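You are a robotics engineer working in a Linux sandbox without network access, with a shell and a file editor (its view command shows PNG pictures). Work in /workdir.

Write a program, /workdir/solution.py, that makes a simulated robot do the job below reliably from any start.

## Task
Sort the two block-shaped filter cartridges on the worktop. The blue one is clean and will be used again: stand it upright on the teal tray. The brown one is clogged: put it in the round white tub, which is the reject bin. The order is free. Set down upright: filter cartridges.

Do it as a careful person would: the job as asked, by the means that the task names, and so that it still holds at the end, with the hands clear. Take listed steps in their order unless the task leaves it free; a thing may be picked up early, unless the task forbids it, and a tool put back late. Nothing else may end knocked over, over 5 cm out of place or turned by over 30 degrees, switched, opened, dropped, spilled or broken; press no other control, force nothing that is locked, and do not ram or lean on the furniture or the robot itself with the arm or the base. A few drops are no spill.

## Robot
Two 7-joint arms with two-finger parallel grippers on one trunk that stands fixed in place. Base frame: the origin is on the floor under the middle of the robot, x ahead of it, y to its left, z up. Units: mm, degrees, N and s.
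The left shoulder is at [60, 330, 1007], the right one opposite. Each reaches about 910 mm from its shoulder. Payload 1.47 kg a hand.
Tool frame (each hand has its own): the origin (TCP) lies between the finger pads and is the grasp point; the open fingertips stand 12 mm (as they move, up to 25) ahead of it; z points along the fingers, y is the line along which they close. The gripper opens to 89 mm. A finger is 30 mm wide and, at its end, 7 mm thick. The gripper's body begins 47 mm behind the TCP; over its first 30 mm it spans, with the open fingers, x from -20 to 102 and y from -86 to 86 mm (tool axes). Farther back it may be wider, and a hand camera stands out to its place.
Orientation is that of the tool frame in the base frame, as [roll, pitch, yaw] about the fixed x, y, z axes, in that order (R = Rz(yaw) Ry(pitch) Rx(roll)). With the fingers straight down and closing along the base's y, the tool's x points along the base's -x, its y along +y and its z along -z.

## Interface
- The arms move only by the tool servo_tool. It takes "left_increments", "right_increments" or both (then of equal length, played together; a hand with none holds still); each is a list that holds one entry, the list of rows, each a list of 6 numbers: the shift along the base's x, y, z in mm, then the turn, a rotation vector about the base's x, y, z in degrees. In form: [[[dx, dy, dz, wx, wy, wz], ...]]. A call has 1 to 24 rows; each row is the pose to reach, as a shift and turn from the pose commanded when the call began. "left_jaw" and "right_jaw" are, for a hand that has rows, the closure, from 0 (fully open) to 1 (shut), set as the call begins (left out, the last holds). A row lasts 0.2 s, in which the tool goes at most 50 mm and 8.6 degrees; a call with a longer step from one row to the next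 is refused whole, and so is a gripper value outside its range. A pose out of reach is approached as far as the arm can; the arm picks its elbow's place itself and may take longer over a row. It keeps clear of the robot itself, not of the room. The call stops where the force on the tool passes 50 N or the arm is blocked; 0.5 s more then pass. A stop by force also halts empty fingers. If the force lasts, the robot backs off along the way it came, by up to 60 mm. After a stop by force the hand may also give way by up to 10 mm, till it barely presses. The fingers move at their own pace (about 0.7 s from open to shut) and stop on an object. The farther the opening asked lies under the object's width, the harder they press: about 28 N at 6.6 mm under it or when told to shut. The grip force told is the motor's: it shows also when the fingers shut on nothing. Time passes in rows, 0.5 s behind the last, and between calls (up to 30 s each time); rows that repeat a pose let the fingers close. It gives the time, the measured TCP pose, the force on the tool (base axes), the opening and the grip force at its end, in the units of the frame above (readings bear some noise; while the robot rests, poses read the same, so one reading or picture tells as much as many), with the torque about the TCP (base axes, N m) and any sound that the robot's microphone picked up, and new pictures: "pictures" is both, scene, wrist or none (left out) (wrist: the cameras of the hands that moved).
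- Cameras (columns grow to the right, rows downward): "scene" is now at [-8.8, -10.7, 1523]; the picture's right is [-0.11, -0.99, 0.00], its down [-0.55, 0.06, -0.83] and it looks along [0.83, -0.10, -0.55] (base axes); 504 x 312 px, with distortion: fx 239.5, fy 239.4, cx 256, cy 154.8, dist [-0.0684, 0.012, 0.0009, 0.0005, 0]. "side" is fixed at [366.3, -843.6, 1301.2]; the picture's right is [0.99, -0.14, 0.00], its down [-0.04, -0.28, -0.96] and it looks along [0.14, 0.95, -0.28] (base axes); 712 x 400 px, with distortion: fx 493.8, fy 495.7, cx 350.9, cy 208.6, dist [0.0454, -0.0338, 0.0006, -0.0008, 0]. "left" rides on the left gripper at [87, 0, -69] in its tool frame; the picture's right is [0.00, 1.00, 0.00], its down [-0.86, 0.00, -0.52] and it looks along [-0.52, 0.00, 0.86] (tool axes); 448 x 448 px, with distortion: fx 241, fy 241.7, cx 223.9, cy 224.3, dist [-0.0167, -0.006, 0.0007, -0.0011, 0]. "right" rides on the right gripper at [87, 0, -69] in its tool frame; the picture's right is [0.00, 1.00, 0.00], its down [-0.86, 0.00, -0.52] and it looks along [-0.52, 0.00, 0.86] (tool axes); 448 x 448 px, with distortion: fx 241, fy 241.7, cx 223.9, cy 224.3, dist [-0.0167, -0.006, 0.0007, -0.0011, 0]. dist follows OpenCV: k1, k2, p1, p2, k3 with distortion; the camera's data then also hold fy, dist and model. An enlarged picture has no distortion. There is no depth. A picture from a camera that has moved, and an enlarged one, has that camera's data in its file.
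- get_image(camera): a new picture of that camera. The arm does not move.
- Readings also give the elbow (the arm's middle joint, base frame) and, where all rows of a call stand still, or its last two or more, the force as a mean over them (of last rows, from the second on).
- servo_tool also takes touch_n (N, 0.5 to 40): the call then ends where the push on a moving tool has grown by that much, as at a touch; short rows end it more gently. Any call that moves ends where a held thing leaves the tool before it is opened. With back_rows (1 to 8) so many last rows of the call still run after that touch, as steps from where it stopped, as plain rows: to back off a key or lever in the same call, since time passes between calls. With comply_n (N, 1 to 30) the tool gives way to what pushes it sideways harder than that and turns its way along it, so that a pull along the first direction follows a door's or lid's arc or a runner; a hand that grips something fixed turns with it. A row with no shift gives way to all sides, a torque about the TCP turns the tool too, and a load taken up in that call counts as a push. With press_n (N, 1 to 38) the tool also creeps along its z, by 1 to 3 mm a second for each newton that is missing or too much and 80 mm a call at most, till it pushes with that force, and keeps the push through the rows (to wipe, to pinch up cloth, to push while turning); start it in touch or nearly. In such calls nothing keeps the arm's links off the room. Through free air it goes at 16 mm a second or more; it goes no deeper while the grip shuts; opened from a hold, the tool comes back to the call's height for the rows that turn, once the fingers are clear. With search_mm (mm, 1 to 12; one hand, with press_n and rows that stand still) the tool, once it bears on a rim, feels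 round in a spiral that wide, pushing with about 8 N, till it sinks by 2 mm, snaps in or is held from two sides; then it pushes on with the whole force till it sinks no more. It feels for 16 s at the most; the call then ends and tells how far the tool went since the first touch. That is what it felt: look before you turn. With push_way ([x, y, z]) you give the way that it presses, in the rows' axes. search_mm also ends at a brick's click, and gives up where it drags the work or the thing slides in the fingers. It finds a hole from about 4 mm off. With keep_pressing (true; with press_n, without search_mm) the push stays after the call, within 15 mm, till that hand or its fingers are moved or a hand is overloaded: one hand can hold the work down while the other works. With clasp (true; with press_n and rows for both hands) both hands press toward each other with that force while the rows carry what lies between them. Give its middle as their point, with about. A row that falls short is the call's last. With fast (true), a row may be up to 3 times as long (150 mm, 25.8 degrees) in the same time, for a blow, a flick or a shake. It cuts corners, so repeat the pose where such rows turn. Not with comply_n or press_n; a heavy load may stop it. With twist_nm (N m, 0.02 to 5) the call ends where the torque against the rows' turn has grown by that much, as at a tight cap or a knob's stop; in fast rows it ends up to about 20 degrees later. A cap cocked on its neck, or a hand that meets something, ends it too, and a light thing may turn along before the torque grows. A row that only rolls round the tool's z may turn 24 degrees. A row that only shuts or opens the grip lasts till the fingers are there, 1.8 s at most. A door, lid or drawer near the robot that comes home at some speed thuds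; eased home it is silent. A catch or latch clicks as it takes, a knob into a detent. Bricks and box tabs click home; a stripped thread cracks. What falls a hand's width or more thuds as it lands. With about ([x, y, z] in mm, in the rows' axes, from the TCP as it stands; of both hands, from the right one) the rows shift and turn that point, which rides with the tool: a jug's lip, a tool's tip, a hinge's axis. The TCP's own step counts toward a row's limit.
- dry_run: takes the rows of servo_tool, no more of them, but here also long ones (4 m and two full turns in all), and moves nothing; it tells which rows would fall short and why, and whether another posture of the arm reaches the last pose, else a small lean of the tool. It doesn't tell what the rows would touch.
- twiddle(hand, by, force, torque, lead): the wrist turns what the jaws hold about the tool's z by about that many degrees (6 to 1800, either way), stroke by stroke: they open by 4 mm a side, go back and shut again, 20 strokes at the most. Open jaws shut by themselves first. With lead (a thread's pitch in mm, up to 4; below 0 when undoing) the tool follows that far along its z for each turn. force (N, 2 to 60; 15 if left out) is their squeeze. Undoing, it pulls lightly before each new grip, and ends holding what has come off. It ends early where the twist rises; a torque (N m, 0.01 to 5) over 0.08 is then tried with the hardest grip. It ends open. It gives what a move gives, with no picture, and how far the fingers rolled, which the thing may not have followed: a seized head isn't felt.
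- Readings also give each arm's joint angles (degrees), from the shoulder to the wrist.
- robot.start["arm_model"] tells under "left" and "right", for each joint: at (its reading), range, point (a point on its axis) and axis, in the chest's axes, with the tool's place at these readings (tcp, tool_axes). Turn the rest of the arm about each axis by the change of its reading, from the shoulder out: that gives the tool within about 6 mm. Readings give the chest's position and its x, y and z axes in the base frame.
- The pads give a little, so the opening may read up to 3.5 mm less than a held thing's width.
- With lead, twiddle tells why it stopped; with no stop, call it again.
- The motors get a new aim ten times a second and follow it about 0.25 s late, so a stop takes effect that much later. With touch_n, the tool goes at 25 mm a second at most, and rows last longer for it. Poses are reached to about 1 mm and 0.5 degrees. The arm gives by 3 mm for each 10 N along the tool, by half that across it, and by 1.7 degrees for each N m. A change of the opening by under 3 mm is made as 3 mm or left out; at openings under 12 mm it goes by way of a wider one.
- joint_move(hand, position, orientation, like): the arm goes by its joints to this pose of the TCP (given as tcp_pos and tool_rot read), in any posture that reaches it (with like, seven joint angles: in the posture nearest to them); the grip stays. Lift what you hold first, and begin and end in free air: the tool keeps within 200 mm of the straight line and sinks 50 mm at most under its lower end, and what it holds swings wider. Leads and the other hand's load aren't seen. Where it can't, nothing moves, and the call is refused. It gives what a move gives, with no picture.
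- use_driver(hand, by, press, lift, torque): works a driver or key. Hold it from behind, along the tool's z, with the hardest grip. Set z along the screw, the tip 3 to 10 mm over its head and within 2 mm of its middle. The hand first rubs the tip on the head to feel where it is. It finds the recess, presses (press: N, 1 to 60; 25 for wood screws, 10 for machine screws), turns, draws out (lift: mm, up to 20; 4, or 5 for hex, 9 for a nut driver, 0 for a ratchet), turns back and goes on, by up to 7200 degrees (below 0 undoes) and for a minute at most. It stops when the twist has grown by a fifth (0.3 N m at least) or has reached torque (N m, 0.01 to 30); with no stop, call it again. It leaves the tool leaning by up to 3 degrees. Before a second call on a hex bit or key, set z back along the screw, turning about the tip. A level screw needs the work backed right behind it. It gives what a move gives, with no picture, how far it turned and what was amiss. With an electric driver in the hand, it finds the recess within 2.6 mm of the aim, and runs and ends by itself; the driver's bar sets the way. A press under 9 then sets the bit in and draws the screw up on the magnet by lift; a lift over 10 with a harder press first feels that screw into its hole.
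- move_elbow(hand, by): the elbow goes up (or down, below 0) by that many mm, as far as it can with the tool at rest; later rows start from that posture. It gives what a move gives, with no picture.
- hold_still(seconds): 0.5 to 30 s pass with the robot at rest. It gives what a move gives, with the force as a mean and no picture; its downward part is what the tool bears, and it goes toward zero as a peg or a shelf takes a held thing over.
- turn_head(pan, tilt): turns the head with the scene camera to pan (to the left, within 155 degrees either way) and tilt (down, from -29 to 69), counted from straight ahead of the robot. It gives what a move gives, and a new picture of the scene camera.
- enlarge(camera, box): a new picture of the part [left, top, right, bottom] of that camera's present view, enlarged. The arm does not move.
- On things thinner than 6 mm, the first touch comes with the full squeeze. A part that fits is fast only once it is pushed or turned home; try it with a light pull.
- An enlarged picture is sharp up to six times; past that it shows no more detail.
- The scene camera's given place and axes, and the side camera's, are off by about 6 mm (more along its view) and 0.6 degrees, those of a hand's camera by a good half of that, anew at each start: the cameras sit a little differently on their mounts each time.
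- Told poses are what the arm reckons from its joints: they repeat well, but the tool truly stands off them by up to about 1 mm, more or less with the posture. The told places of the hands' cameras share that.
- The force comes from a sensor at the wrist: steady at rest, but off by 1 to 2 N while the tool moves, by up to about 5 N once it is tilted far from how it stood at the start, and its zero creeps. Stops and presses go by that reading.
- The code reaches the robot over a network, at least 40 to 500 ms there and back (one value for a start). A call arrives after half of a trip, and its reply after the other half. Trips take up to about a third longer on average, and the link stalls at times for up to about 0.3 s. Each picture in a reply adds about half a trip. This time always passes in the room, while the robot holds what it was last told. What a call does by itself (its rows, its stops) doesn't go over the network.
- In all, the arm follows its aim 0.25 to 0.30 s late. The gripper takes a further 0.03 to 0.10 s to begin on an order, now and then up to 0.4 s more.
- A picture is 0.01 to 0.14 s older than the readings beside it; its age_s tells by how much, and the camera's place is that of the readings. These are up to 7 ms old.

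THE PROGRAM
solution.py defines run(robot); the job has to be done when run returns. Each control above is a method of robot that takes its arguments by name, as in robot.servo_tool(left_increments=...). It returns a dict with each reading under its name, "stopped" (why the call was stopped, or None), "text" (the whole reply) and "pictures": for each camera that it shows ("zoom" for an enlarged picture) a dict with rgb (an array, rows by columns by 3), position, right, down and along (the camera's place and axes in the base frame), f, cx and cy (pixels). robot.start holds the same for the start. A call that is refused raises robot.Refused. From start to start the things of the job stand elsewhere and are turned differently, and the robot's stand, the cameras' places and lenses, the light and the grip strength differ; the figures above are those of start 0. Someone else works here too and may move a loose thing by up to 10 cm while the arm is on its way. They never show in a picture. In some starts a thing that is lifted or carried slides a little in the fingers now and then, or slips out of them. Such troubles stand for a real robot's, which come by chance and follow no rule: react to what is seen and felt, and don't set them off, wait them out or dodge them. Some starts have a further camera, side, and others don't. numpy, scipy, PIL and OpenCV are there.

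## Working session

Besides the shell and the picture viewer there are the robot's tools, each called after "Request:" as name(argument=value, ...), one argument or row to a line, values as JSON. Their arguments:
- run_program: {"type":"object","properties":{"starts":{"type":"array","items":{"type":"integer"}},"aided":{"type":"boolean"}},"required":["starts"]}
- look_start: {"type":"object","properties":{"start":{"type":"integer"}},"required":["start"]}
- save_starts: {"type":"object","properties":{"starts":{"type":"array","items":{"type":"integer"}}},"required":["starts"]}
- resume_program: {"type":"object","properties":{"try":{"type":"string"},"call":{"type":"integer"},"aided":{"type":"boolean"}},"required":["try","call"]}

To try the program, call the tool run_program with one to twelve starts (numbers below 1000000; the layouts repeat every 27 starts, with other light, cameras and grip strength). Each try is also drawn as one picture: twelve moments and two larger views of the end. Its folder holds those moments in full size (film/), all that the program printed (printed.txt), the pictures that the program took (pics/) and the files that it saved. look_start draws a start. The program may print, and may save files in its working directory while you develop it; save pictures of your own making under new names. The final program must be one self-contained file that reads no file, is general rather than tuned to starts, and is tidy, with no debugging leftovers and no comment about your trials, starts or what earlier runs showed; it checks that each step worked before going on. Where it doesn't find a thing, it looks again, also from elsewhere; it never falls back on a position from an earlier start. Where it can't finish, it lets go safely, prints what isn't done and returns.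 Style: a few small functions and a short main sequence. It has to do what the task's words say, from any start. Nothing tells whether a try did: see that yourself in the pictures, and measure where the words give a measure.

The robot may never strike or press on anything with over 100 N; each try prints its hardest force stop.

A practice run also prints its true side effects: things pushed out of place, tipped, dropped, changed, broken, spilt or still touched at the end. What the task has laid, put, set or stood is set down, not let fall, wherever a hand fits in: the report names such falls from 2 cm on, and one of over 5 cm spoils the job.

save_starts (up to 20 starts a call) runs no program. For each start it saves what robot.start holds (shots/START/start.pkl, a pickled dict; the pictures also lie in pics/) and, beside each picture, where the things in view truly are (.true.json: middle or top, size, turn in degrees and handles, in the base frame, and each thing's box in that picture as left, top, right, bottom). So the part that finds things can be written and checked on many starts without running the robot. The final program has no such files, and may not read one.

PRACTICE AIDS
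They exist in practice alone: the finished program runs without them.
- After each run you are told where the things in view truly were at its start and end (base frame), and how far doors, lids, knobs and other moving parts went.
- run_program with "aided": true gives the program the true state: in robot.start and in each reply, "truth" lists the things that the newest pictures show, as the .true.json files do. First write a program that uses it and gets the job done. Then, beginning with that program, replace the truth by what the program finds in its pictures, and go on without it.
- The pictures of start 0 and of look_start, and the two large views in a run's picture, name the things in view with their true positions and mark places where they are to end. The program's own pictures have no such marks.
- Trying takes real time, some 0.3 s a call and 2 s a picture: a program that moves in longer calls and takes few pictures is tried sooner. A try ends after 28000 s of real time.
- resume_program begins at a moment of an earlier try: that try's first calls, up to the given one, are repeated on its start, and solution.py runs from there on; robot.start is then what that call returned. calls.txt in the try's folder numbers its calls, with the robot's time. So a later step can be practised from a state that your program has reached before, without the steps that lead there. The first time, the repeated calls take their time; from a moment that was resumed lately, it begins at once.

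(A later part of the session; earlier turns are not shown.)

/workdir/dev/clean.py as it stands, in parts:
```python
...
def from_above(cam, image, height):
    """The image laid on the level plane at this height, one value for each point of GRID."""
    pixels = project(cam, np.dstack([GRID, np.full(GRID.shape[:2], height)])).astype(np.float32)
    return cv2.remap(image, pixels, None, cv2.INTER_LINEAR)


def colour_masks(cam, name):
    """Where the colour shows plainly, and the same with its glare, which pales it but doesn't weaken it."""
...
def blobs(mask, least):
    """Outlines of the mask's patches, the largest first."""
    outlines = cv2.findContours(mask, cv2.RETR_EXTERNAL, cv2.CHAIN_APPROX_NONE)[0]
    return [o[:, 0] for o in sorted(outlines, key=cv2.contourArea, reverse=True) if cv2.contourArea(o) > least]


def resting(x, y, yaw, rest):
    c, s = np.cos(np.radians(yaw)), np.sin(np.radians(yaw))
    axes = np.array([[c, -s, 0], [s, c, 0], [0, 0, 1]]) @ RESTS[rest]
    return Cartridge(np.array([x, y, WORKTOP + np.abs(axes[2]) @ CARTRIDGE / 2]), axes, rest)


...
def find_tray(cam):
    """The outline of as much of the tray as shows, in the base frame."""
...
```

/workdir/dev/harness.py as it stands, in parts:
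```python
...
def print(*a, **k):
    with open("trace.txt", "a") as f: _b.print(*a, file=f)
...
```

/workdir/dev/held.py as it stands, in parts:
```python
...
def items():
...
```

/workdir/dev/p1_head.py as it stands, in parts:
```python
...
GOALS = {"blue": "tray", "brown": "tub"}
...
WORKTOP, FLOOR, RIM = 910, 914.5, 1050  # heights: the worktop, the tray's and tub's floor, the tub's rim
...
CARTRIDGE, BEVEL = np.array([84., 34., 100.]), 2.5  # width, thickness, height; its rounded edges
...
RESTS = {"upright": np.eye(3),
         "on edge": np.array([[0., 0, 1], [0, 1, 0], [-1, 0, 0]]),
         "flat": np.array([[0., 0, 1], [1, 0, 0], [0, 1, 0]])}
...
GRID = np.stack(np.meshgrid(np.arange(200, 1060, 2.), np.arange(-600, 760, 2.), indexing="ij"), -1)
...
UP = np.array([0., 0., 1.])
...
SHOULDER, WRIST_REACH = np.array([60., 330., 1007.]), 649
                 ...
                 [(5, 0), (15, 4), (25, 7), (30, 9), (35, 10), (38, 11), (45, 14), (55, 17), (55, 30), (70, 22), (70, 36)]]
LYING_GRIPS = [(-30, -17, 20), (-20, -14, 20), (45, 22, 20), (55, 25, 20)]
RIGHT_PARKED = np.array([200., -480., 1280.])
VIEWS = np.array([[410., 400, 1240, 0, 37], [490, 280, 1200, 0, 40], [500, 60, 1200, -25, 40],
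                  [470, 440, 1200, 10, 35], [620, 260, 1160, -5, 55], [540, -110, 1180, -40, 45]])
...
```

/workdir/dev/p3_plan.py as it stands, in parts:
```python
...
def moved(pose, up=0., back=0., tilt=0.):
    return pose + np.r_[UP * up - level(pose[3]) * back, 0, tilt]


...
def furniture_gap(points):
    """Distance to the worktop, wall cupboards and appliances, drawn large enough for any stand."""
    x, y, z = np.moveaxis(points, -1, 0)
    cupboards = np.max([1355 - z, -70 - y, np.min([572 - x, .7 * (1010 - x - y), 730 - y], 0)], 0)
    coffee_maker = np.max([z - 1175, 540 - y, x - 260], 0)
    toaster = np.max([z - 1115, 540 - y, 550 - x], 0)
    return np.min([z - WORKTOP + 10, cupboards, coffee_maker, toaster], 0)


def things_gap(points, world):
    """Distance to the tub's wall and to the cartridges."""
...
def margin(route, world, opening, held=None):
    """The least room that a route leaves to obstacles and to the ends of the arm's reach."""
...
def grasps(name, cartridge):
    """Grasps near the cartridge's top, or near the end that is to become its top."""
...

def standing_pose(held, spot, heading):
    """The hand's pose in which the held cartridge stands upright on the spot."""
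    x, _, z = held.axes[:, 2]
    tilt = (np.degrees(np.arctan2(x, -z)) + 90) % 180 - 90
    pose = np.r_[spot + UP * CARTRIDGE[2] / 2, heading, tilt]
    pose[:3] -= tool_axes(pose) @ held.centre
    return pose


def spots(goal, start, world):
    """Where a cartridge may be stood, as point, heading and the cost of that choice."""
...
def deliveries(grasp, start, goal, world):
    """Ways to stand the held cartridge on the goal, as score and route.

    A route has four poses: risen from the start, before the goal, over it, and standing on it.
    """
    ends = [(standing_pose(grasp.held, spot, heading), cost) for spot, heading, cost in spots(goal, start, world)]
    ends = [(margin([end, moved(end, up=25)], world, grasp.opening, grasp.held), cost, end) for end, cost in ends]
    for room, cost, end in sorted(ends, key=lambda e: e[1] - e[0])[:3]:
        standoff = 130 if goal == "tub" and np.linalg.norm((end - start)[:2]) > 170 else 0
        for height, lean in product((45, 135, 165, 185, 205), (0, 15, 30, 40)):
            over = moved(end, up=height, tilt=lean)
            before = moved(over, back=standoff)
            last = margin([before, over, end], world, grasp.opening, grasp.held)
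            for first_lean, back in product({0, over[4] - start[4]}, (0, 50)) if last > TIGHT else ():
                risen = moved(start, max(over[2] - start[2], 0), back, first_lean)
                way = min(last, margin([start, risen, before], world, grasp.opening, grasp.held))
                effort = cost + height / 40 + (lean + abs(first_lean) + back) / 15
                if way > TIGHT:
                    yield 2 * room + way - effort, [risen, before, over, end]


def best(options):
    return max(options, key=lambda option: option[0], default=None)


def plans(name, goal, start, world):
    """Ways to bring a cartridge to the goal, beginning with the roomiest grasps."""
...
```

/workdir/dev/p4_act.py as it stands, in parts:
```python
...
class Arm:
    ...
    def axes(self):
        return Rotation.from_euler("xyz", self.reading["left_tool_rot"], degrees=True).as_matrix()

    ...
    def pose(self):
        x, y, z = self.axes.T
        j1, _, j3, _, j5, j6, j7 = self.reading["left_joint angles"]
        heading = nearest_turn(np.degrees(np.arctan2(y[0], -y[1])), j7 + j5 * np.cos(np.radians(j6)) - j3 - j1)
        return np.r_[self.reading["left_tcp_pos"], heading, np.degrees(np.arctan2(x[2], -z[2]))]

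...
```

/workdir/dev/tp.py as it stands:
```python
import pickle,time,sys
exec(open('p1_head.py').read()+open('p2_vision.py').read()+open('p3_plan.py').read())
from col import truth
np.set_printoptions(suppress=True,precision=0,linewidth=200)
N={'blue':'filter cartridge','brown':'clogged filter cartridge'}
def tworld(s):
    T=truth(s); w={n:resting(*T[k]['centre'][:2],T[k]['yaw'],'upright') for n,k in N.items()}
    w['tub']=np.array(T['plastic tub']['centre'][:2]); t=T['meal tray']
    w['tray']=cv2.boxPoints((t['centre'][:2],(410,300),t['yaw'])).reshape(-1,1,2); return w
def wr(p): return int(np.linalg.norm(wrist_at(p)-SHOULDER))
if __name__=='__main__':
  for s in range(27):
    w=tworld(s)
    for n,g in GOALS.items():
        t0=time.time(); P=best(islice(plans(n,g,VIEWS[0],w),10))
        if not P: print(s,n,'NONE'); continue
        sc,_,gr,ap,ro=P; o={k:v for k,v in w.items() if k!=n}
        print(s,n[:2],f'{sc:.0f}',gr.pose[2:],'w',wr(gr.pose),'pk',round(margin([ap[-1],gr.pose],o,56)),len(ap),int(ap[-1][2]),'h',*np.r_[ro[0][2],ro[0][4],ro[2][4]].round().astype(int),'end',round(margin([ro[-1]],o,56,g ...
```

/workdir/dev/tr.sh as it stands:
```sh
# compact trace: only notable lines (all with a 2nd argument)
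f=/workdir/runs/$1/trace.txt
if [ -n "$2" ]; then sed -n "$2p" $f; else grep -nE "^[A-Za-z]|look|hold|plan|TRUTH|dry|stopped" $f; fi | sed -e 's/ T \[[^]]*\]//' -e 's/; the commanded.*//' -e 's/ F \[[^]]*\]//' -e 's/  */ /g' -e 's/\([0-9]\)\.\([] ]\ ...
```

Request:
run_program(
  starts=[24,25,22,0,1,3,4,5,7],
  aided=true,
)

```text
start 24: the program ran to its end; ended at 199 s after 142 calls; force stops 0; side effects: none; picture: runs/010_start24/film.png
truly, at the start (base frame, mm): filter cartridge middle [459.0, 353.0, 960.0], turned 96.0 degrees; meal tray middle [743.0, -183.0, 920.0], turned -4.0 degrees; clogged filter cartridge middle [496.0, 64.0, 960.0], turned -151.0 degrees; plastic tub middle [853.0, 159.0, 980.0], turned 91.0 degrees
truly, at the end (base frame, mm): filter cartridge middle [767.0, -217.0, 965.0], turned 142.0 degrees; meal tray middle [743.0, -183.0, 920.0], turned -3.0 degrees; clogged filter cartridge middle [880.0, 153.0, 964.0], turned 168.0 degrees; plastic tub middle [853.0, 159.0, 980.0], turned 91.0 degrees; two-handled beaker middle [701.0, 616.0, 1416.0], turned -45.0 degrees; coffee maker lid middle [142.0, 718.0, 1152.0], turned to -0.0 degrees (shut 0.0, open 88.0); coffee maker power switch middle [177.0, 604.0, 926.0], turned to -0.0 degrees (shut 0.0, open 50.0)
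truly, parts that move: coffee maker lid turns from 0 (shut) to 88 (open) degrees: -0 at the start, -0 to -0 on the way, -0 at the end; coffee maker power switch turns from 0 (shut) to 50 (open) degrees: -0 at the start, -0 to -0 on the way, -0 at the end; toaster browning dial turns from 0 (shut) to 250 (open) degrees: 100 at the start, 100 to 100 on the way, 100 at the end; toaster cancel button slides from 0 (shut) to 2 (open) mm: -0 at the start, -0 to -0 on the way, -0 at the end; crockery cupboard cutlery drawer slides from 0 (shut) to 440 (open) mm: 0 at the start, 0 to 0 on the way, 0 at the end

start 25: the program ran to its end; ended at 133 s after 93 calls; force stops 0; side effects: none; picture: runs/010_start25/film.png
truly, at the start (base frame, mm): filter cartridge middle [664.0, 313.0, 960.0], turned -19.0 degrees; meal tray middle [739.0, -147.0, 920.0], turned -2.0 degrees; clogged filter cartridge middle [449.0, -59.0, 960.0], turned -166.0 degrees; plastic tub middle [848.0, 190.0, 980.0], turned 0.0 degrees; coffee maker lid middle [92.0, 668.0, 1152.0], turned to -0.0 degrees (shut 0.0, open 88.0); mug middle [290.0, 808.0, 1399.0], turned 68.0 degrees; mug middle [92.0, 809.0, 1399.0], turned 110.0 degrees; coffee carafe middle [112.0, 634.0, 1003.0], turned 0.0 degrees; mug middle [9.0, 809.0, 1399.0], turned 100.0 degrees; coffee maker middle [92.0, 669.0, 1030.0], turned 0.0 degrees; kettle lid middle [-81.0, 627.0, 1130.0], turned to -0.0 degrees (shut 0.0, open 82.0); coffee maker power switch middle [127.0, 554.0, 926.0], turned to -0.0 degrees (shut 0.0, open 50.0); mug middle [203.0, 949.0, 1403.0], turned 80.0 degrees; mug middle [298.0, 949.0, 1421.0], turned 80.0 degrees; hand soap dispenser pump middle [215.0, 981.0, 1223.0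], slid to -0.0 (shut 0.0, open 15.0)
truly, at the end (base frame, mm): filter cartridge middle [749.0, -190.0, 965.0], turned -37.0 degrees; meal tray middle [739.0, -147.0, 920.0], turned -2.0 degrees; clogged filter cartridge middle [873.0, 186.0, 964.0], turned 170.0 degrees; plastic tub middle [848.0, 190.0, 980.0], turned 0.0 degrees; coffee maker lid middle [92.0, 668.0, 1152.0], turned to -0.0 degrees (shut 0.0, open 88.0); mug middle [290.0, 808.0, 1399.0], turned 68.0 degrees
truly, parts that move: coffee maker lid turns from 0 (shut) to 88 (open) degrees: -0 at the start, -0 to -0 on the way, -0 at the end; kettle lid turns from 0 (shut) to 82 (open) degrees: -0 at the start, -0 to -0 on the way, -0 at the end; coffee maker power switch turns from 0 (shut) to 50 (open) degrees: -0 at the start, -0 to -0 on the way, -0 at the end; hand soap dispenser pump slides from 0 (shut) to 15 (open) mm: -0 at the start, -0 to -0 on the way, -0 at the end; toaster browning dial turns from 0 (shut) to 250 (open) degrees: 100 at the start, 100 to 100 on the way, 100 at the end; toaster cancel button slides from 0 (shut) to 2 (open) mm: -0 at the start, -0 to -0 on the way, -0 at the end; toaster lever slides from 0 (shut) to 76 (open) mm: -0 at the start, -0 to -0 on the way, -0 at the end; crockery cupboard cutlery drawer slides from 0 (shut) to 440 (open) mm: 0 at the start, 0 to 0 on the way, 0 at the end

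start 22: the program ran to its end; ended at 202 s after 134 calls; force stops 0; side effects: none; picture: runs/010_start22/film.png
truly, at the start (base frame, mm): filter cartridge middle [493.0, 3.0, 960.0], turned 160.0 degrees; meal tray middle [744.0, -185.0, 920.0], turned 89.0 degrees; clogged filter cartridge middle [569.0, 112.0, 960.0], turned 1.0 degrees; plastic tub middle [836.0, 184.0, 980.0], turned 82.0 degrees
truly, at the end (base frame, mm): filter cartridge middle [773.0, -128.0, 965.0], turned 147.0 degrees; meal tray middle [744.0, -185.0, 920.0], turned 89.0 degrees; clogged filter cartridge middle [855.0, 178.0, 964.0], turned -11.0 degrees; plastic tub middle [836.0, 184.0, 980.0], turned 82.0 degrees; coffee maker lid middle [92.0, 668.0, 1152.0], turned to -0.0 degrees (shut 0.0, open 88.0); mug middle [290.0, 808.0, 1399.0], turned 68.0 degrees; coffee maker power switch middle [127.0, 554.0, 926.0], turned to -0.0 degrees (shut 0.0, open 50.0)
truly, parts that move: coffee maker lid turns from 0 (shut) to 88 (open) degrees: -0 at the start, -0 to -0 on the way, -0 at the end; coffee maker power switch turns from 0 (shut) to 50 (open) degrees: -0 at the start, -0 to -0 on the way, -0 at the end; toaster browning dial turns from 0 (shut) to 250 (open) degrees: 100 at the start, 100 to 100 on the way, 100 at the end; crockery cupboard cutlery drawer slides from 0 (shut) to 440 (open) mm: 0 at the start, 0 to 0 on the way, 0 at the end

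start 0: the program ran to its end; ended at 122 s after 86 calls; force stops 0; side effects: none; picture: runs/010_start0/film.png
truly, at the start (base frame, mm): filter cartridge middle [598.0, 275.0, 960.0], turned 25.0 degrees; meal tray middle [621.0, -93.0, 920.0], turned 95.0 degrees; clogged filter cartridge middle [497.0, 250.0, 960.0], turned 121.0 degrees; plastic tub middle [778.0, 335.0, 980.0], turned 88.0 degrees; coffee maker lid middle [142.0, 668.0, 1152.0], turned to -0.0 degrees (shut 0.0, open 88.0)
truly, at the end (base frame, mm): filter cartridge middle [622.0, -91.0, 965.0], turned -37.0 degrees; meal tray middle [621.0, -93.0, 920.0], turned 95.0 degrees; clogged filter cartridge middle [797.0, 334.0, 964.0], turned -180.0 degrees; plastic tub middle [778.0, 335.0, 980.0], turned 88.0 degrees; two-handled beaker middle [701.0, 566.0, 1416.0], turned -45.0 degrees; coffee maker lid middle [142.0, 668.0, 1152.0], turned to -0.0 degrees (shut 0.0, open 88.0); coffee maker power switch middle [177.0, 554.0, 926.0], turned to -0.0 degrees (shut 0.0, open 50.0); coffee carafe middle [162.0, 634.0, 1003.0], turned 0.0 degrees; mug middle [340.0, 808.0, 1399.0], turned 68.0 degrees
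truly, parts that move: coffee maker lid turns from 0 (shut) to 88 (open) degrees: -0 at the start, -0 to -0 on the way, -0 at the end; coffee maker power switch turns from 0 (shut) to 50 (open) degrees: -0 at the start, -0 to -0 on the way, -0 at the end; toaster browning dial turns from 0 (shut) to 250 (open) degrees: 100 at the start, 100 to 100 on the way, 100 at the end; crockery cupboard cutlery drawer slides from 0 (shut) to 440 (open) mm: 0 at the start, 0 to 0 on the way, 0 at the end; toaster lever slides from 0 (shut) to 76 (open) mm: -0 at the start, -0 to -0 on the way, -0 at the end

start 1: the program ran to its end; ended at 159 s after 137 calls; force stops 0; side effects: filter cartridge tipped; picture: runs/010_start1/film.png
truly, at the start (base frame, mm): filter cartridge middle [475.0, 478.0, 960.0], turned 57.0 degrees; meal tray middle [661.0, -27.0, 920.0], turned 26.0 degrees; clogged filter cartridge middle [507.0, 303.0, 960.0], turned -39.0 degrees; plastic tub middle [700.0, 440.0, 980.0], turned -6.0 degrees
truly, at the end (base frame, mm): filter cartridge middle [557.0, 515.0, 952.0], turned -124.0 degrees; meal tray middle [661.0, -27.0, 920.0], turned 26.0 degrees; clogged filter cartridge middle [709.0, 441.0, 964.0], turned 10.0 degrees; plastic tub middle [704.0, 439.0, 980.0], turned -7.0 degrees
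truly, parts that move: toaster browning dial turns from 0 (shut) to 250 (open) degrees: 100 at the start, 100 to 100 on the way, 100 at the end; toaster cancel button slides from 0 (shut) to 2 (open) mm: -0 at the start, -0 to -0 on the way, -0 at the end; toaster lever slides from 0 (shut) to 76 (open) mm: -0 at the start, -0 to -0 on the way, -0 at the end; coffee maker power switch turns from 0 (shut) to 50 (open) degrees: -0 at the start, -0 to -0 on the way, -0 at the end; crockery cupboard cutlery drawer slides from 0 (shut) to 440 (open) mm: 0 at the start, 0 to 0 on the way, 0 at the end

start 3: the program ran to its end; ended at 127 s after 89 calls; force stops 0; side effects: none; picture: runs/010_start3/film.png
truly, at the start (base frame, mm): filter cartridge middle [405.0, 167.0, 960.0], turned 15.0 degrees; meal tray middle [463.0, -154.0, 920.0], turned 84.0 degrees; clogged filter cartridge middle [552.0, 334.0, 960.0], turned 57.0 degrees; plastic tub middle [752.0, 234.0, 980.0], turned -60.0 degrees
truly, at the end (base frame, mm): filter cartridge middle [462.0, -143.0, 965.0], turned -50.0 degrees; meal tray middle [463.0, -154.0, 920.0], turned 84.0 degrees; clogged filter cartridge middle [775.0, 229.0, 964.0], turned -7.0 degrees; plastic tub middle [752.0, 234.0, 980.0], turned -60.0 degrees; two-handled beaker middle [601.0, 616.0, 1416.0], turned -45.0 degrees
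truly, parts that move: crockery cupboard cutlery drawer slides from 0 (shut) to 440 (open) mm: 0 at the start, 0 to 0 on the way, 0 at the end; toaster browning dial turns from 0 (shut) to 250 (open) degrees: 100 at the start, 100 to 100 on the way, 100 at the end; toaster cancel button slides from 0 (shut) to 2 (open) mm: -0 at the start, -0 to -0 on the way, -0 at the end; coffee maker power switch turns from 0 (shut) to 50 (open) degrees: -0 at the start, -0 to -0 on the way, -0 at the end

start 4: the program ran to its end; ended at 188 s after 114 calls; force stops 0; side effects: none; picture: runs/010_start4/film.png
truly, at the start (base frame, mm): filter cartridge middle [553.0, 415.0, 960.0], turned 145.0 degrees; meal tray middle [734.0, 54.0, 920.0], turned 1.0 degrees; clogged filter cartridge middle [388.0, 199.0, 960.0], turned 140.0 degrees; plastic tub middle [720.0, 393.0, 980.0], turned 0.0 degrees; two-handled beaker middle [651.0, 616.0, 1416.0], turned -45.0 degrees; coffee maker lid middle [92.0, 718.0, 1152.0], turned to -0.0 degrees (shut 0.0, open 88.0); mug middle [290.0, 858.0, 1399.0], turned 68.0 degrees
truly, at the end (base frame, mm): filter cartridge middle [747.0, 54.0, 965.0], turned 158.0 degrees; meal tray middle [734.0, 54.0, 920.0], turned 1.0 degrees; clogged filter cartridge middle [726.0, 391.0, 964.0], turned -175.0 degrees; plastic tub middle [720.0, 393.0, 980.0], turned 0.0 degrees; two-handled beaker middle [651.0, 616.0, 1416.0], turned -45.0 degrees
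truly, parts that move: coffee maker lid turns from 0 (shut) to 88 (open) degrees: -0 at the start, -0 to -0 on the way, -0 at the end; toaster browning dial turns from 0 (shut) to 250 (open) degrees: 100 at the start, 100 to 100 on the way, 100 at the end; crockery cupboard cutlery drawer slides from 0 (shut) to 440 (open) mm: 0 at the start, 0 to 0 on the way, 0 at the end; toaster cancel button slides from 0 (shut) to 2 (open) mm: -0 at the start, -0 to -0 on the way, -0 at the end; toaster lever slides from 0 (shut) to 76 (open) mm: -0 at the start, -0 to -0 on the way, -0 at the end

start 5: the program ran to its end; ended at 152 s after 95 calls; force stops 0; side effects: none; picture: runs/010_start5/film.png
truly, at the start (base frame, mm): filter cartridge middle [393.0, 361.0, 960.0], turned -56.0 degrees; meal tray middle [622.0, -134.0, 920.0], turned 19.0 degrees; clogged filter cartridge middle [521.0, 380.0, 960.0], turned 73.0 degrees; plastic tub middle [721.0, 298.0, 980.0], turned 58.0 degrees
truly, at the end (base frame, mm): filter cartridge middle [622.0, -135.0, 965.0], turned 140.0 degrees; meal tray middle [622.0, -134.0, 920.0], turned 19.0 degrees; clogged filter cartridge middle [725.0, 296.0, 964.0], turned -3.0 degrees; plastic tub middle [721.0, 298.0, 980.0], turned 58.0 degrees; two-handled beaker middle [651.0, 616.0, 1416.0], turned -45.0 degrees; two-handled beaker middle [705.0, 671.0, 1416.0], turned -45.0 degrees
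truly, parts that move: coffee maker power switch turns from 0 (shut) to 50 (open) degrees: -0 at the start, -0 to -0 on the way, -0 at the end; toaster browning dial turns from 0 (shut) to 250 (open) degrees: 100 at the start, 100 to 100 on the way, 100 at the end; crockery cupboard cutlery drawer slides from 0 (shut) to 440 (open) mm: 0 at the start, 0 to 0 on the way, 0 at the end; toaster cancel button slides from 0 (shut) to 2 (open) mm: -0 at the start, -0 to -0 on the way, -0 at the end

start 7: the program ran to its end; ended at 173 s after 119 calls; force stops 0; side effects: none; picture: runs/010_start7/film.png
truly, at the start (base frame, mm): filter cartridge middle [429.0, 420.0, 960.0], turned -88.0 degrees; meal tray middle [627.0, -203.0, 920.0], turned 178.0 degrees; clogged filter cartridge middle [413.0, 251.0, 960.0], turned 3.0 degrees; plastic tub middle [709.0, 187.0, 980.0], turned 141.0 degrees
truly, at the end (base frame, mm): filter cartridge middle [627.0, -233.0, 965.0], turned 135.0 degrees; meal tray middle [627.0, -203.0, 920.0], turned 178.0 degrees; clogged filter cartridge middle [716.0, 185.0, 964.0], turned -13.0 degrees; plastic tub middle [709.0, 187.0, 980.0], turned 141.0 degrees; coffee maker lid middle [92.0, 668.0, 1152.0], turned to -0.0 degrees (shut 0.0, open 88.0); coffee maker power switch middle [127.0, 554.0, 926.0], turned to -0.0 degrees (shut 0.0, open 50.0)
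truly, parts that move: coffee maker lid turns from 0 (shut) to 88 (open) degrees: -0 at the start, -0 to -0 on the way, -0 at the end; coffee maker power switch turns from 0 (shut) to 50 (open) degrees: -0 at the start, -0 to -0 on the way, -0 at the end; toaster browning dial turns from 0 (shut) to 250 (open) degrees: 100 at the start, 100 to 100 on the way, 100 at the end; toaster cancel button slides from 0 (shut) to 2 (open) mm: -0 at the start, -0 to -0 on the way, -0 at the end; crockery cupboard cutlery drawer slides from 0 (shut) to 440 (open) mm: 0 at the start, 0 to 0 on the way, 0 at the end
```

```bash
cd /workdir; for r in runs/010_*; do echo "$r: $(grep -E '^[A-Z]' $r/trace.txt | cut -c1-90 | uniq -c | tr '\n' '|')"; done; sh dev/tr.sh 010_start1 | cut -c1-170 | head -48
```

```text
runs/010_start0: 
runs/010_start1:       1 Starting over: stopped in row 5 (left hand): the held thing left the tool; the commanded p|     22 Starting over: there is no cartridge in sight that the hand can get at.|      1 Not done: the blue cartridge wasn't seen standing upright at its place, the tray.|
runs/010_start22:       1 Starting over: there is no clear way to the tray.|
runs/010_start24:       2 Starting over: the brown cartridge slid in the fingers and was set down for a new grip.|
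runs/010_start25: 
runs/010_start3: 
runs/010_start4:       1 Starting over: the brown cartridge slid in the fingers and was set down for a new grip.|
runs/010_start5: 
runs/010_start7:       1 Starting over: stopped in row 6 (left hand): the held thing left the tool; the commanded p|
13: look tub [-6 4] tray [12 10] blue up [-4 3 0] 1 brown up [-5 5 0] -1
14: plan blue->tray 96 [467 475 987 58 25] 1 [ 667 -14 1156 -30 55] 2.6s
19: look blue up [-5 1 0] -0 tub [0 4]
20: plan blue->tray 98 [467 473 987 57 25] 1 [ 667 -14 1156 -30 55] 1.4s
22: look blue up [-4 1 0] 0
26: hold True [ 7.3 0 -27.1] err [-1 -1 -1] cam 4.4
28: hold True [ 5.6 0 -38.2] err [-2 -2 -1] cam 4.4
29: 47.8 servo [ 498 390 1153] J [-23 -26 19 120 -11 61 42] E [ -10 281 1292] o 0.0 19.4 stopped in row 5 (left hand): the held thing left the tool
30: TRUTH blue ([557.0, 514.0, 953.0], 56.0, 90)
31: TRUTH tub ([704.0, 439.0, 980.0], -7.0, 0)
32:Starting over: stopped in row 5 (left hand): the held thing left the tool
35: look tub [-6 -1] tray [12 11] blue on edge [-4 -2 0] -89 brown up [-4 1 0] -1
36: plan brown->tub 80 [500 307 987 -40 15] 1 [ 704 439 1156 10 55] 0.6s
40: look brown up [-2 -0 0] -0 tub [-2 7]
41: plan brown->tub 78 [502 305 987 -39 15] 1 [ 698 445 1156 10 55] 0.6s
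43: look brown up [-2 -0 0] -0
47: hold True [ 4.2 -0 -27.1] err [-1 1 -0] cam 2.9
49: hold True [ 3.9 -0 -26.2] err [-1 1 -0] cam 2.9
53: hold True [ 4.5 -0 -23.9] err [-2 -0 2] cam 2.9
54: look tub [-4 1]
57: hold True [ 4.5 -0 -24.7] err [-3 -1 1] cam 2.9
58: look tub [0 1]
62: 92.9 servo [705 440 997] J [-9 24 -1 84 0 56 0] E [ 226 358 1253] o 34.0 28.3 stopped in row 11 (left hand): the force on the tool changed by as much as was asked
64: TRUTH brown ([709.0, 441.0, 964.0], 10.0, 0)
67: look brown up [-2 0 -4] -0
71: look tub [-6 1] tray [12 10] blue on edge [-4 0 0] -90
72:Starting over: there is no cartridge in sight that the hand can get at.
74: look tub [-6 1] tray [12 10] blue on edge [-4 -0 0] -89
75:Starting over: there is no cartridge in sight that the hand can get at.
77: look tub [-6 1] tray [12 11] blue on edge [-4 -0 0] -90
78:Starting over: there is no cartridge in sight that the hand can get at.
80: look tub [-6 1] tray [12 11] blue on edge [-4 -0 0] -89
81:Starting over: there is no cartridge in sight that the hand can get at.
83: look tub [-6 1] tray [12 11] blue on edge [-4 -0 0] -89
84:Starting over: there is no cartridge in sight that the hand can get at.
86: look tub [-6 1] tray [12 9] blue on edge [-4 -0 0] -89
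87:Starting over: there is no cartridge in sight that the hand can get at.
89: look tub [-6 1] tray [12 10] blue on edge [-4 0 0] -89
90:Starting over: there is no cartridge in sight that the hand can get at.
92: look tub [-6 1] tray [12 10] blue on edge [-4 -1 0] -89
93:Starting over: there is no cartridge in sight that the hand can get at.
95: look tub [-6 1] tray [12 11] blue on edge [-4 -0 0] -89
96:Starting over: there is no cartridge in sight that the hand can get at.
98: look tub [-6 1] tray [12 10] blue on edge [-4 0 0] -89
99:Starting over: there is no cartridge in sight that the hand can get at.
101: look tub [-6 1] tray [11 11] blue on edge [-4 -0 0] -90
102:Starting over: there is no cartridge in sight that the hand can get at.
104: look tub [-6 1] tray [12 11] blue on edge [-4 -1 0] -89
```

View /workdir/runs/010_start1/film.png

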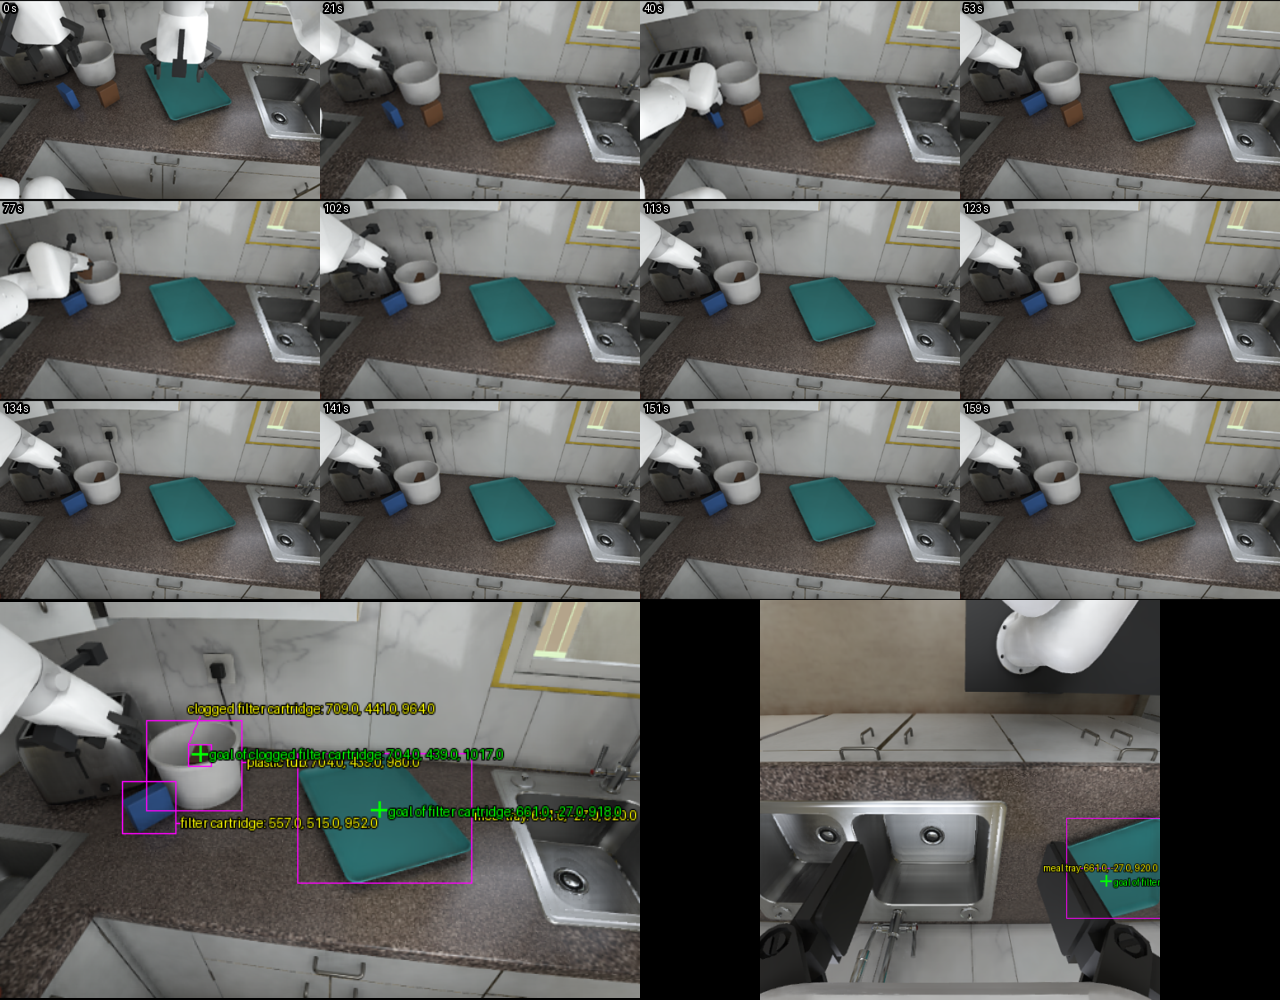

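```bash
cd /workdir; sh dev/tr.sh 010_start22 | cut -c1-140 | sed -n 1,22p; echo; sh dev/tr.sh 010_start7 | cut -c1-140 | grep -B4 -A6 "left the tool" | head -14; python3 - <<'EOF'
import json,glob
for s in (0,1,3,24,25):
    seen={}
    for f in glob.glob(f'shots/{s}/pics/*.true.json'):
        d=json.load(open(f)); d=d if isinstance(d,list) else d.get('things',d)
        for t in d:
            if any(k in t['name'] for k in ('toaster','carafe','coffee maker')) and t['name'] in('toaster','coffee maker','toaster lever','toaster browning dial'): seen[t['name']]=(t.get('centre'),t.get('size'),t.get('yaw'))
    print(s,seen)
EOF
```

```text
11: look tub [-4 2] tray [3 8] blue up [5 6 0] -2 brown up [-1 -0 0] 1
12: plan blue->tray 95 [488 13 987 -22 38] 1 [ 708 -141 1036 -36 38] 2.1s
17: look [tub MISSING] blue up [-1 1 0] -0
18: plan blue->tray 100 [482 8 987 -20 38] 1 [ 708 -141 1036 -36 38] 1.6s
20: look blue up [-1 1 0] -0
24: hold True [-11.4 -0 -27.4] err [-0 0 -0] cam 1.8
26: hold True [-11.7 -0 -27.3] err [-0 0 0] cam 1.8
30: hold True [-11.4 -0 -28.2] err [-1 0 -1] cam 1.8
31: look tray [-2 -1]
33: hold True [-11.7 -0 -28.2] err [ 0 0 -0] cam 1.8
34: look tray [ -2 -11]
35:Starting over: there is no clear way to the tray.
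37: hold True [-11.6 -0 -27.8] err [-1 0 -0] cam 1.8
41: hold True [-11.5 -0 -28.3] err [-1 0 -1] cam 1.8
43: hold True [-11.4 -0 -27.2] err [-1 0 0] cam 1.8
46: 72.5 servo [454 78 988] J [ 10 -16 31 138 -37 39 81] E [ 18 310 1301] o 33.9 28.5 stopped in row 14 (left hand): the force on the tool c
49: look blue up [-1 -0 0] 1
54: look tub [-4 0] tray [3 7] blue up [3 6 0] -2 brown up [-1 -2 0] 1
55: plan blue->tray 90 [459 84 987 11 35] 1 [ 709 -112 1036 -34 35] 2.0s
62: look [tub MISSING] blue up [-1 -0 0] 1
63: plan blue->tray 95 [454 77 987 14 38] 1 [ 709 -141 1036 -36 38] 1.4s
65: look blue up [-1 -0 0] 1

29: hold True [ 9.7 0 -45.5] err [-0 -2 -1] cam -0.6
32: hold True [ 9.5 0 -46.2] err [-1 -2 -2] cam -0.6
36: 60.0 servo [ 568 -24 1092] J [ 4 9 40 98 -36 52 57] E [ 145 290 1289] o 0.0 18.3 stopped in row 6 (left hand): the held thing left the t
37: TRUTH blue ([573.0, -11.0, 960.0], -175.0, 0)
38:Starting over: stopped in row 6 (left hand): the held thing left the tool
43: look tub [-1 1] tray [ 9 -14] blue up [ 2 -13 0] -0 brown up [1 0 0] 1
44: plan blue->tray 100 [565 -25 987 5 35] 1 [ 628 -210 1036 -44 35] 2.1s
50: look blue up [-1 0 0] 1 tub [-3 -1]
51: plan blue->tray 105 [562 -12 987 6 35] 1 [ 628 -210 1036 -44 35] 1.5s
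53: look blue up [-0 -0 0] 1
57: hold True [-10.2 0 -25.6] err [-1 -1 0] cam 0.5
0 {}
1 {}
3 {}
24 {}
25 {'coffee maker': ([92.0, 669.0, 1030.0], [150.0, 208.0, 230.0], 0.0)}
```

```bash
cd /workdir; sh dev/tr.sh 010_start22 27,36 | cut -c1-140; cd dev; cat > d1.py <<'EOF'
exec(open('tp.py').read().split("if __name__")[0])
L=[r for r in pickle.load(open('../runs/010_start22/log.pkl','rb')) if 'left' in r['pictures']]
for i,r in enumerate(L[:11]):
    c=r['pictures']['left']; t=find_tray(c)
    if t is not None: print(i,c['position'],cv2.minAreaRect(t),cv2.contourArea(t))
EOF
python3 d1.py
```

```text
 47.8 servo [ 572 -52 1037] J [ 2 10 37 110 -29 27 33] E [ 153 295 1288] o 33.9 27.9 
 49.8 servo [ 688 -128 1037] J [ 14 41 34 70 -35 39 19] E [ 270 247 1200] o 33.9 28.2 
 51.0 servo [ 707 -140 1036] J [ 17 47 34 59 -34 43 15] E [ 285 231 1175] o 33.9 28.0 
 hold True [-11.4 -0 -28.2] err [-1 0 -1] cam 1.8
 look tray [-2 -1]
 53.5 servo [ 704 -179 1038] J [ 19 45 28 69 -42 19 26] E [ 280 228 1180] o 33.9 28.3 
 hold True [-11.7 -0 -28.2] err [ 0 0 -0] cam 1.8
 look tray [ -2 -11]
Starting over: there is no clear way to the tray.
 55.7 servo [ 703 -179 1123] J [ 19 44 33 60 -37 31 18] E [ 271 226 1189] o 33.9 27.7 
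6 [ 728. -153. 1145.] ((743.0, -184.0), (416.0, 306.0), 90.0) 108392.0
7 [ 700. -178. 1149.] ((743.76171875, -194.1251220703125), (400.37542724609375, 305.9889831542969), 89.51445770263672) 97492.0
8 [ 700. -177. 1234.] ((743.8162841796875, -185.11367797851562), (415.94232177734375, 305.87042236328125), 89.44908905029297) 103258.0
```

```bash
cd /workdir/dev; cat >> d1.py <<'EOF'
w=tworld(22); w['tray']=find_tray(L[7]['pictures']['left']); g=[g for g in grasps('blue',w['blue']) if g.pose[4]==38 and abs(g.pose[3]+20)<30][0]; del w['blue']
st=np.array([704,-179,1038,-38,38.]); print(g.pose, margin([st],w,56,g.held))
S=spots('tray',st,w); print(len(S))
E=[(standing_pose(g.held,s,h),c) for s,h,c in S]
print(sorted([(round(c-margin([e,moved(e,up=25)],w,56,g.held)),round(c),e.round()) for e,c in E],key=lambda t:t[0])[:3])
print(best(deliveries(g,st,'tray',w)))
EOF
python3 d1.py | tail -4; sed -n 33,36p ../runs/010_start22/trace.txt | cut -c1-250
```

```text
[483.   7. 987. -20.  38.] 11.57919286512606
11
[(4, 0, array([ 735., -187.,  992.,  -37.,   38.])), (13, 5, array([ 765., -158.,  992.,  -35.,   38.])), (20, 4, array([ 735., -217.,  992.,  -39.,   38.]))]
None
   hold True [-11.7  -0.  -28.2]  err [ 0.  0. -0.] cam 1.8
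   look  tray [ -2. -11.]
Starting over: there is no clear way to the tray.
  55.7 servo [ 703 -179 1123] J [ 19  44  33  60 -37  31  18] E [ 271  226 1189] F [0.0, -0.1, -0.3] T [0.03, 0.01, 0.02] o 33.9 27.7 
```

```bash
cd /workdir/dev; cat > d2.py <<'EOF'
import pickle,glob,json
seen={}
for f in sorted(glob.glob('../runs/0[01]*/log.pkl')):
    try: L=pickle.load(open(f,'rb'))
    except Exception: continue
    for r in L:
        for t in r.get('truth') or []:
            if 'toaster' in t['name'] or 'sink' in t['name'] or 'tap' in t['name'] or 'carafe' in t['name']: seen.setdefault(t['name'],set()).add((tuple(t.get('centre',())),tuple(t.get('size',())),t.get('yaw')))
for k,v in seen.items(): print(k,sorted(v)[:6])
EOF
python3 d2.py | cut -c1-420
cat > top.py <<'EOF'
# top.py RUN idx camera : plan view on the worktop
exec(open('tp.py').read().split("if __name__")[0])
L=[r for r in pickle.load(open(f'../runs/{sys.argv[1]}/log.pkl','rb')) if sys.argv[3] in r['pictures']]
c=L[int(sys.argv[2])]['pictures'][sys.argv[3]]
im=from_above(c,np.ascontiguousarray(c['rgb'][:,:,::-1]),910)[::-1,::-1]; im=cv2.resize((255*(im/255.)**.6).astype(np.uint8),None,fx=1.5,fy=1.5)
for x in range(300,1001,100): r=int((1058-x)*.75); cv2.line(im,(0,r),(2000,r),(0,255,255),1); cv2.putText(im,str(x),(2,r-2),0,.4,(0,0,255))
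for y in range(-500,701,100): r=int((758-y)*.75); cv2.line(im,(r,0),(r,2000),(0,255,255),1); cv2.putText(im,str(y),(r+2,12),0,.4,(0,0,255))
cv2.imwrite('a.png',im)
EOF
python3 top.py 010_start1 -1 left
```

```text
Traceback (most recent call last):
  File "/workdir/dev/d2.py", line 7, in <module>
    for t in r.get('truth') or []:
             ^^^^^
AttributeError: 'tuple' object has no attribute 'get'
```

View /workdir/dev/a.png

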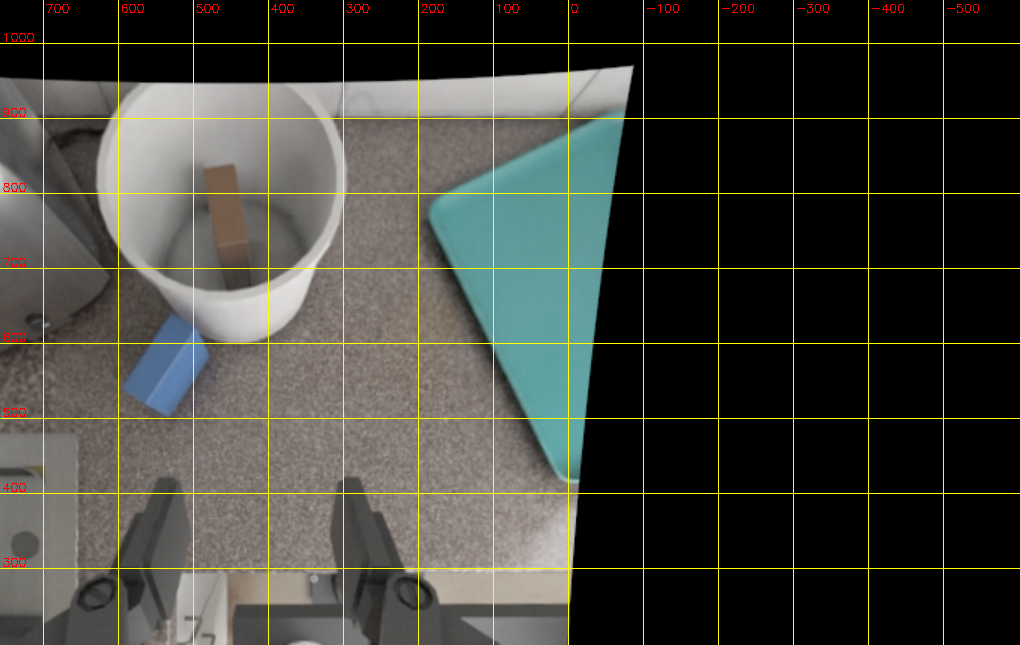

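```bash
cd /workdir/dev; nproc; cat > ed.py <<'EOF'
def sub(f,a,b):
    s=open(f).read(); assert s.count(a)==1,(f,a,s.count(a)); open(f,'w').write(s.replace(a,b))
EOF
python3 - <<'EOF'
from ed import sub
sub('p3_plan.py','toaster = np.max([z - 1115, 540 - y, 550 - x], 0)','toaster = np.max([z - 1115, 550 - y, .7 * (1215 - x - y)], 0)')
sub('p1_head.py','LYING_GRIPS = [(-30, -17, 20), (-20, -14, 20), (45, 22, 20), (55, 25, 20)]',
 'LYING_GRIPS = [(-30, -17, 20), (-20, -14, 20), (0, 0, 20), (0, 25, 20), (15, 5, 20), (30, 12, 20), (30, 32, 20),\n               (45, 22, 20), (45, 38, 20), (55, 25, 20), (70, 36, 20)]')
sub('p3_plan.py','''def standing_pose(held, spot, heading):
    """The hand's pose in which the held cartridge stands upright on the spot."""
    x, _, z = held.axes[:, 2]
    tilt = (np.degrees(np.arctan2(x, -z)) + 90) % 180 - 90
    pose = np.r_[spot + UP * CARTRIDGE[2] / 2, heading, tilt]
''','''def resting_pose(held, rest, spot, heading):
    """The hand's pose in which the held cartridge rests on the spot."""
    vertical = np.abs(RESTS[rest][2])
    x, _, z = held.axes @ vertical
    tilt = (np.degrees(np.arctan2(x, -z)) + 90) % 180 - 90
    pose = np.r_[spot + UP * (vertical @ CARTRIDGE) / 2, heading, tilt]
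''')
sub('p3_plan.py','''    ends = [(standing_pose(grasp.held, spot, heading), cost) for spot, heading, cost in spots(goal, start, world)]
''','''    rest = grasp.held.rest if goal == "aside" else "upright"
    ends = [(resting_pose(grasp.held, rest, spot, heading), cost) for spot, heading, cost in spots(goal, start, world)]
''')
EOF
cat > cov.py <<'EOF'
exec(open('tp.py').read().split("if __name__")[0])
from multiprocessing import Pool
def sample(i):
    rng=np.random.default_rng(i); s=i%27; w=tworld(s); n=['blue','brown'][(i//27)%2]
    goal=w['tub'] if n=='brown' else w['tray'].mean(0)[0]; a=w[n].centre[:2]
    while True:
        p=a+(goal-a)*rng.random()**1.5+rng.normal(0,90 if n=='brown' else 60,2)
        rest=rng.choice(['flat','on edge'],p=[.65,.35]); c=resting(*p,rng.uniform(0,180),rest)
        o={k:v for k,v in w.items() if k!=n}
        if n=='brown': del o['blue']
        P=c.centre+np.array(list(product((-.5,0,.5),repeat=3)))*CARTRIDGE@c.axes.T
        if things_gap(P,o).min()>.5 and np.linalg.norm(p-w['tub'])>110 and 370<p[0]<880 and -330<p[1]<600 and p.sum()<1200: break
    o[n]=c; return s,n,o
def job(i):
    s,n,w=sample(i); t0=time.time()
    for k,g in enumerate((GOALS[n],'worktop','aside')):
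        if next(plans(n,g,VIEWS[0],w),None): break
    else: k=3
    return i,n,w[n].rest,k,w[n].centre[:2].round(),round(np.linalg.norm(w[n].centre[:2]-w['tub'])),round(np.linalg.norm(w[n].centre[:2]-SHOULDER[:2])),round(time.time()-t0,1)
if __name__=='__main__':
    R=Pool().map(job,range(216))
    for n in GOALS:
        for rest in ('flat','on edge'): print(n,rest,np.bincount([r[3] for r in R if r[1]==n and r[2]==rest],minlength=4))
    print('tmax',max(r[-1] for r in R)); print(*[r[:3]+r[4:7] for r in R if r[3]==3],sep='\n')
EOF
time OMP_NUM_THREADS=1 python3 cov.py | sed 's/np.str_//;s/array//' | cut -c1-80
```

```text
2
blue flat [36 25  4  8]
blue on edge [15 16  1  3]
brown flat [ 0 58  0 16]
brown on edge [ 0 30  0  4]
tmax 3.9
(1, 'blue', ('on edge'), ([592., 313.]), 167, 533)
(4, 'blue', ('flat'), ([708., 184.]), 209, 664)
(16, 'blue', ('flat'), ([588., 103.]), 266, 575)
(27, 'brown', ('flat'), ([677., 410.]), 126, 622)
(39, 'brown', ('flat'), ([519., 151.]), 154, 492)
(48, 'brown', ('on edge'), ([663., 111.]), 144, 641)
(54, 'blue', ('flat'), ([589., 311.]), 191, 529)
(60, 'blue', ('on edge'), ([536., 273.]), 249, 480)
(80, 'blue', ('flat'), ([543., -25.]), 262, 600)
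(86, 'brown', ('flat'), ([595., 401.]), 163, 539)
(93, 'brown', ('flat'), ([528., 132.]), 155, 508)
(97, 'brown', ('flat'), ([720.,  93.]), 164, 702)
(98, 'brown', ('flat'), ([589., 398.]), 118, 534)
(104, 'brown', ('flat'), ([863., 229.]), 213, 810)
(105, 'brown', ('flat'), ([790., 291.]), 146, 731)
(126, 'blue', ('flat'), ([412., 589.]), 494, 437)
(134, 'blue', ('on edge'), ([ 621., -175.]), 382, 755)
(153, 'brown', ('on edge'), ([651.,  33.]), 161, 662)
(158, 'brown', ('flat'), ([710., 195.]), 144, 664)
(161, 'brown', ('flat'), ([525., 216.]), 148, 478)
(166, 'blue', ('flat'), ([717., 272.]), 121, 660)
(169, 'blue', ('flat'), ([ 572., -132.]), 347, 690)
(174, 'blue', ('flat'), ([ 558., -235.]), 462, 754)
(190, 'brown', ('on edge'), ([557., 447.]), 143, 511)
(191, 'brown', ('flat'), ([674., 316.]), 111, 614)
(192, 'brown', ('flat'), ([791., 363.]), 135, 732)
(199, 'brown', ('on edge'), ([569., 515.]), 167, 542)
(201, 'brown', ('flat'), ([601.,  27.]), 197, 620)
(203, 'brown', ('flat'), ([544., 432.]), 116, 495)
(205, 'brown', ('flat'), ([714., 308.]), 146, 655)
(212, 'brown', ('flat'), ([802.,  98.]), 267, 777)
real	0m55.612s
user	1m48.954s
sys	0m0.115s
```

```bash
cd /workdir/dev; cat > d3.py <<'EOF'
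exec(open('tp.py').read().split("if __name__")[0])
import glob
rows=[]
for f in sorted(glob.glob('../runs/0[01][0-9]*/log.pkl')):
    if int(f[8:11])<9: continue
    for r in pickle.load(open(f,'rb')):
        for k,c in r['pictures'].items():
            if 'tray' not in r['known']: continue
            P=blobs(from_above(c,colour_masks(c,'tray')[0],FLOOR+10),400)
            if not P: continue
            cols,rws=np.vstack(P).T; o=cv2.convexHull(GRID[rws,cols].astype(np.float32)); a=cv2.contourArea(o)
            if a<60000: continue
            (x,y),s,_=cv2.minAreaRect(o); rows.append((k=='left',a/1000,min(s),max(s),np.hypot(x-r['known']['tray'][0][0],y-r['known']['tray'][0][1])))
R=np.array(rows)
for left in (1,0):
  for lo,hi in ((60,75),(75,90),(90,105),(105,120),(120,200)):
    S=R[(R[:,0]==left)&(R[:,1]>=lo)&(R[:,1]<hi)]
    ok=(np.abs(S[:,2]-306)<35)&(np.abs(S[:,3]-416)<35)
    if len(S): print(left,lo,len(S),S[:,2].min().round(),S[:,2].max().round(),S[:,3].min().round(),S[:,3].max().round(),'err',S[:,4].max().round(),'ok',ok.sum(),S[ok,4].max().round() if ok.any() else '')
EOF
OMP_NUM_THREADS=1 python3 d3.py
```

```text
1 60 37 201.0 310.0 302.0 488.0 err 119.0 ok 0 
1 75 14 196.0 318.0 340.0 454.0 err 88.0 ok 5 22.0
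1 90 21 246.0 309.0 376.0 430.0 err 30.0 ok 15 22.0
1 105 12 303.0 316.0 380.0 418.0 err 24.0 ok 11 13.0
1 120 4 306.0 348.0 413.0 427.0 err 22.0 ok 3 15.0
0 60 1 307.0 307.0 391.0 391.0 err 15.0 ok 1 15.0
0 75 1 307.0 307.0 424.0 424.0 err 0.0 ok 1 0.0
0 90 4 306.0 308.0 424.0 425.0 err 2.0 ok 4 2.0
0 105 1 308.0 308.0 428.0 428.0 err 15.0 ok 1 15.0
0 120 122 306.0 329.0 409.0 433.0 err 30.0 ok 122 30.0
```

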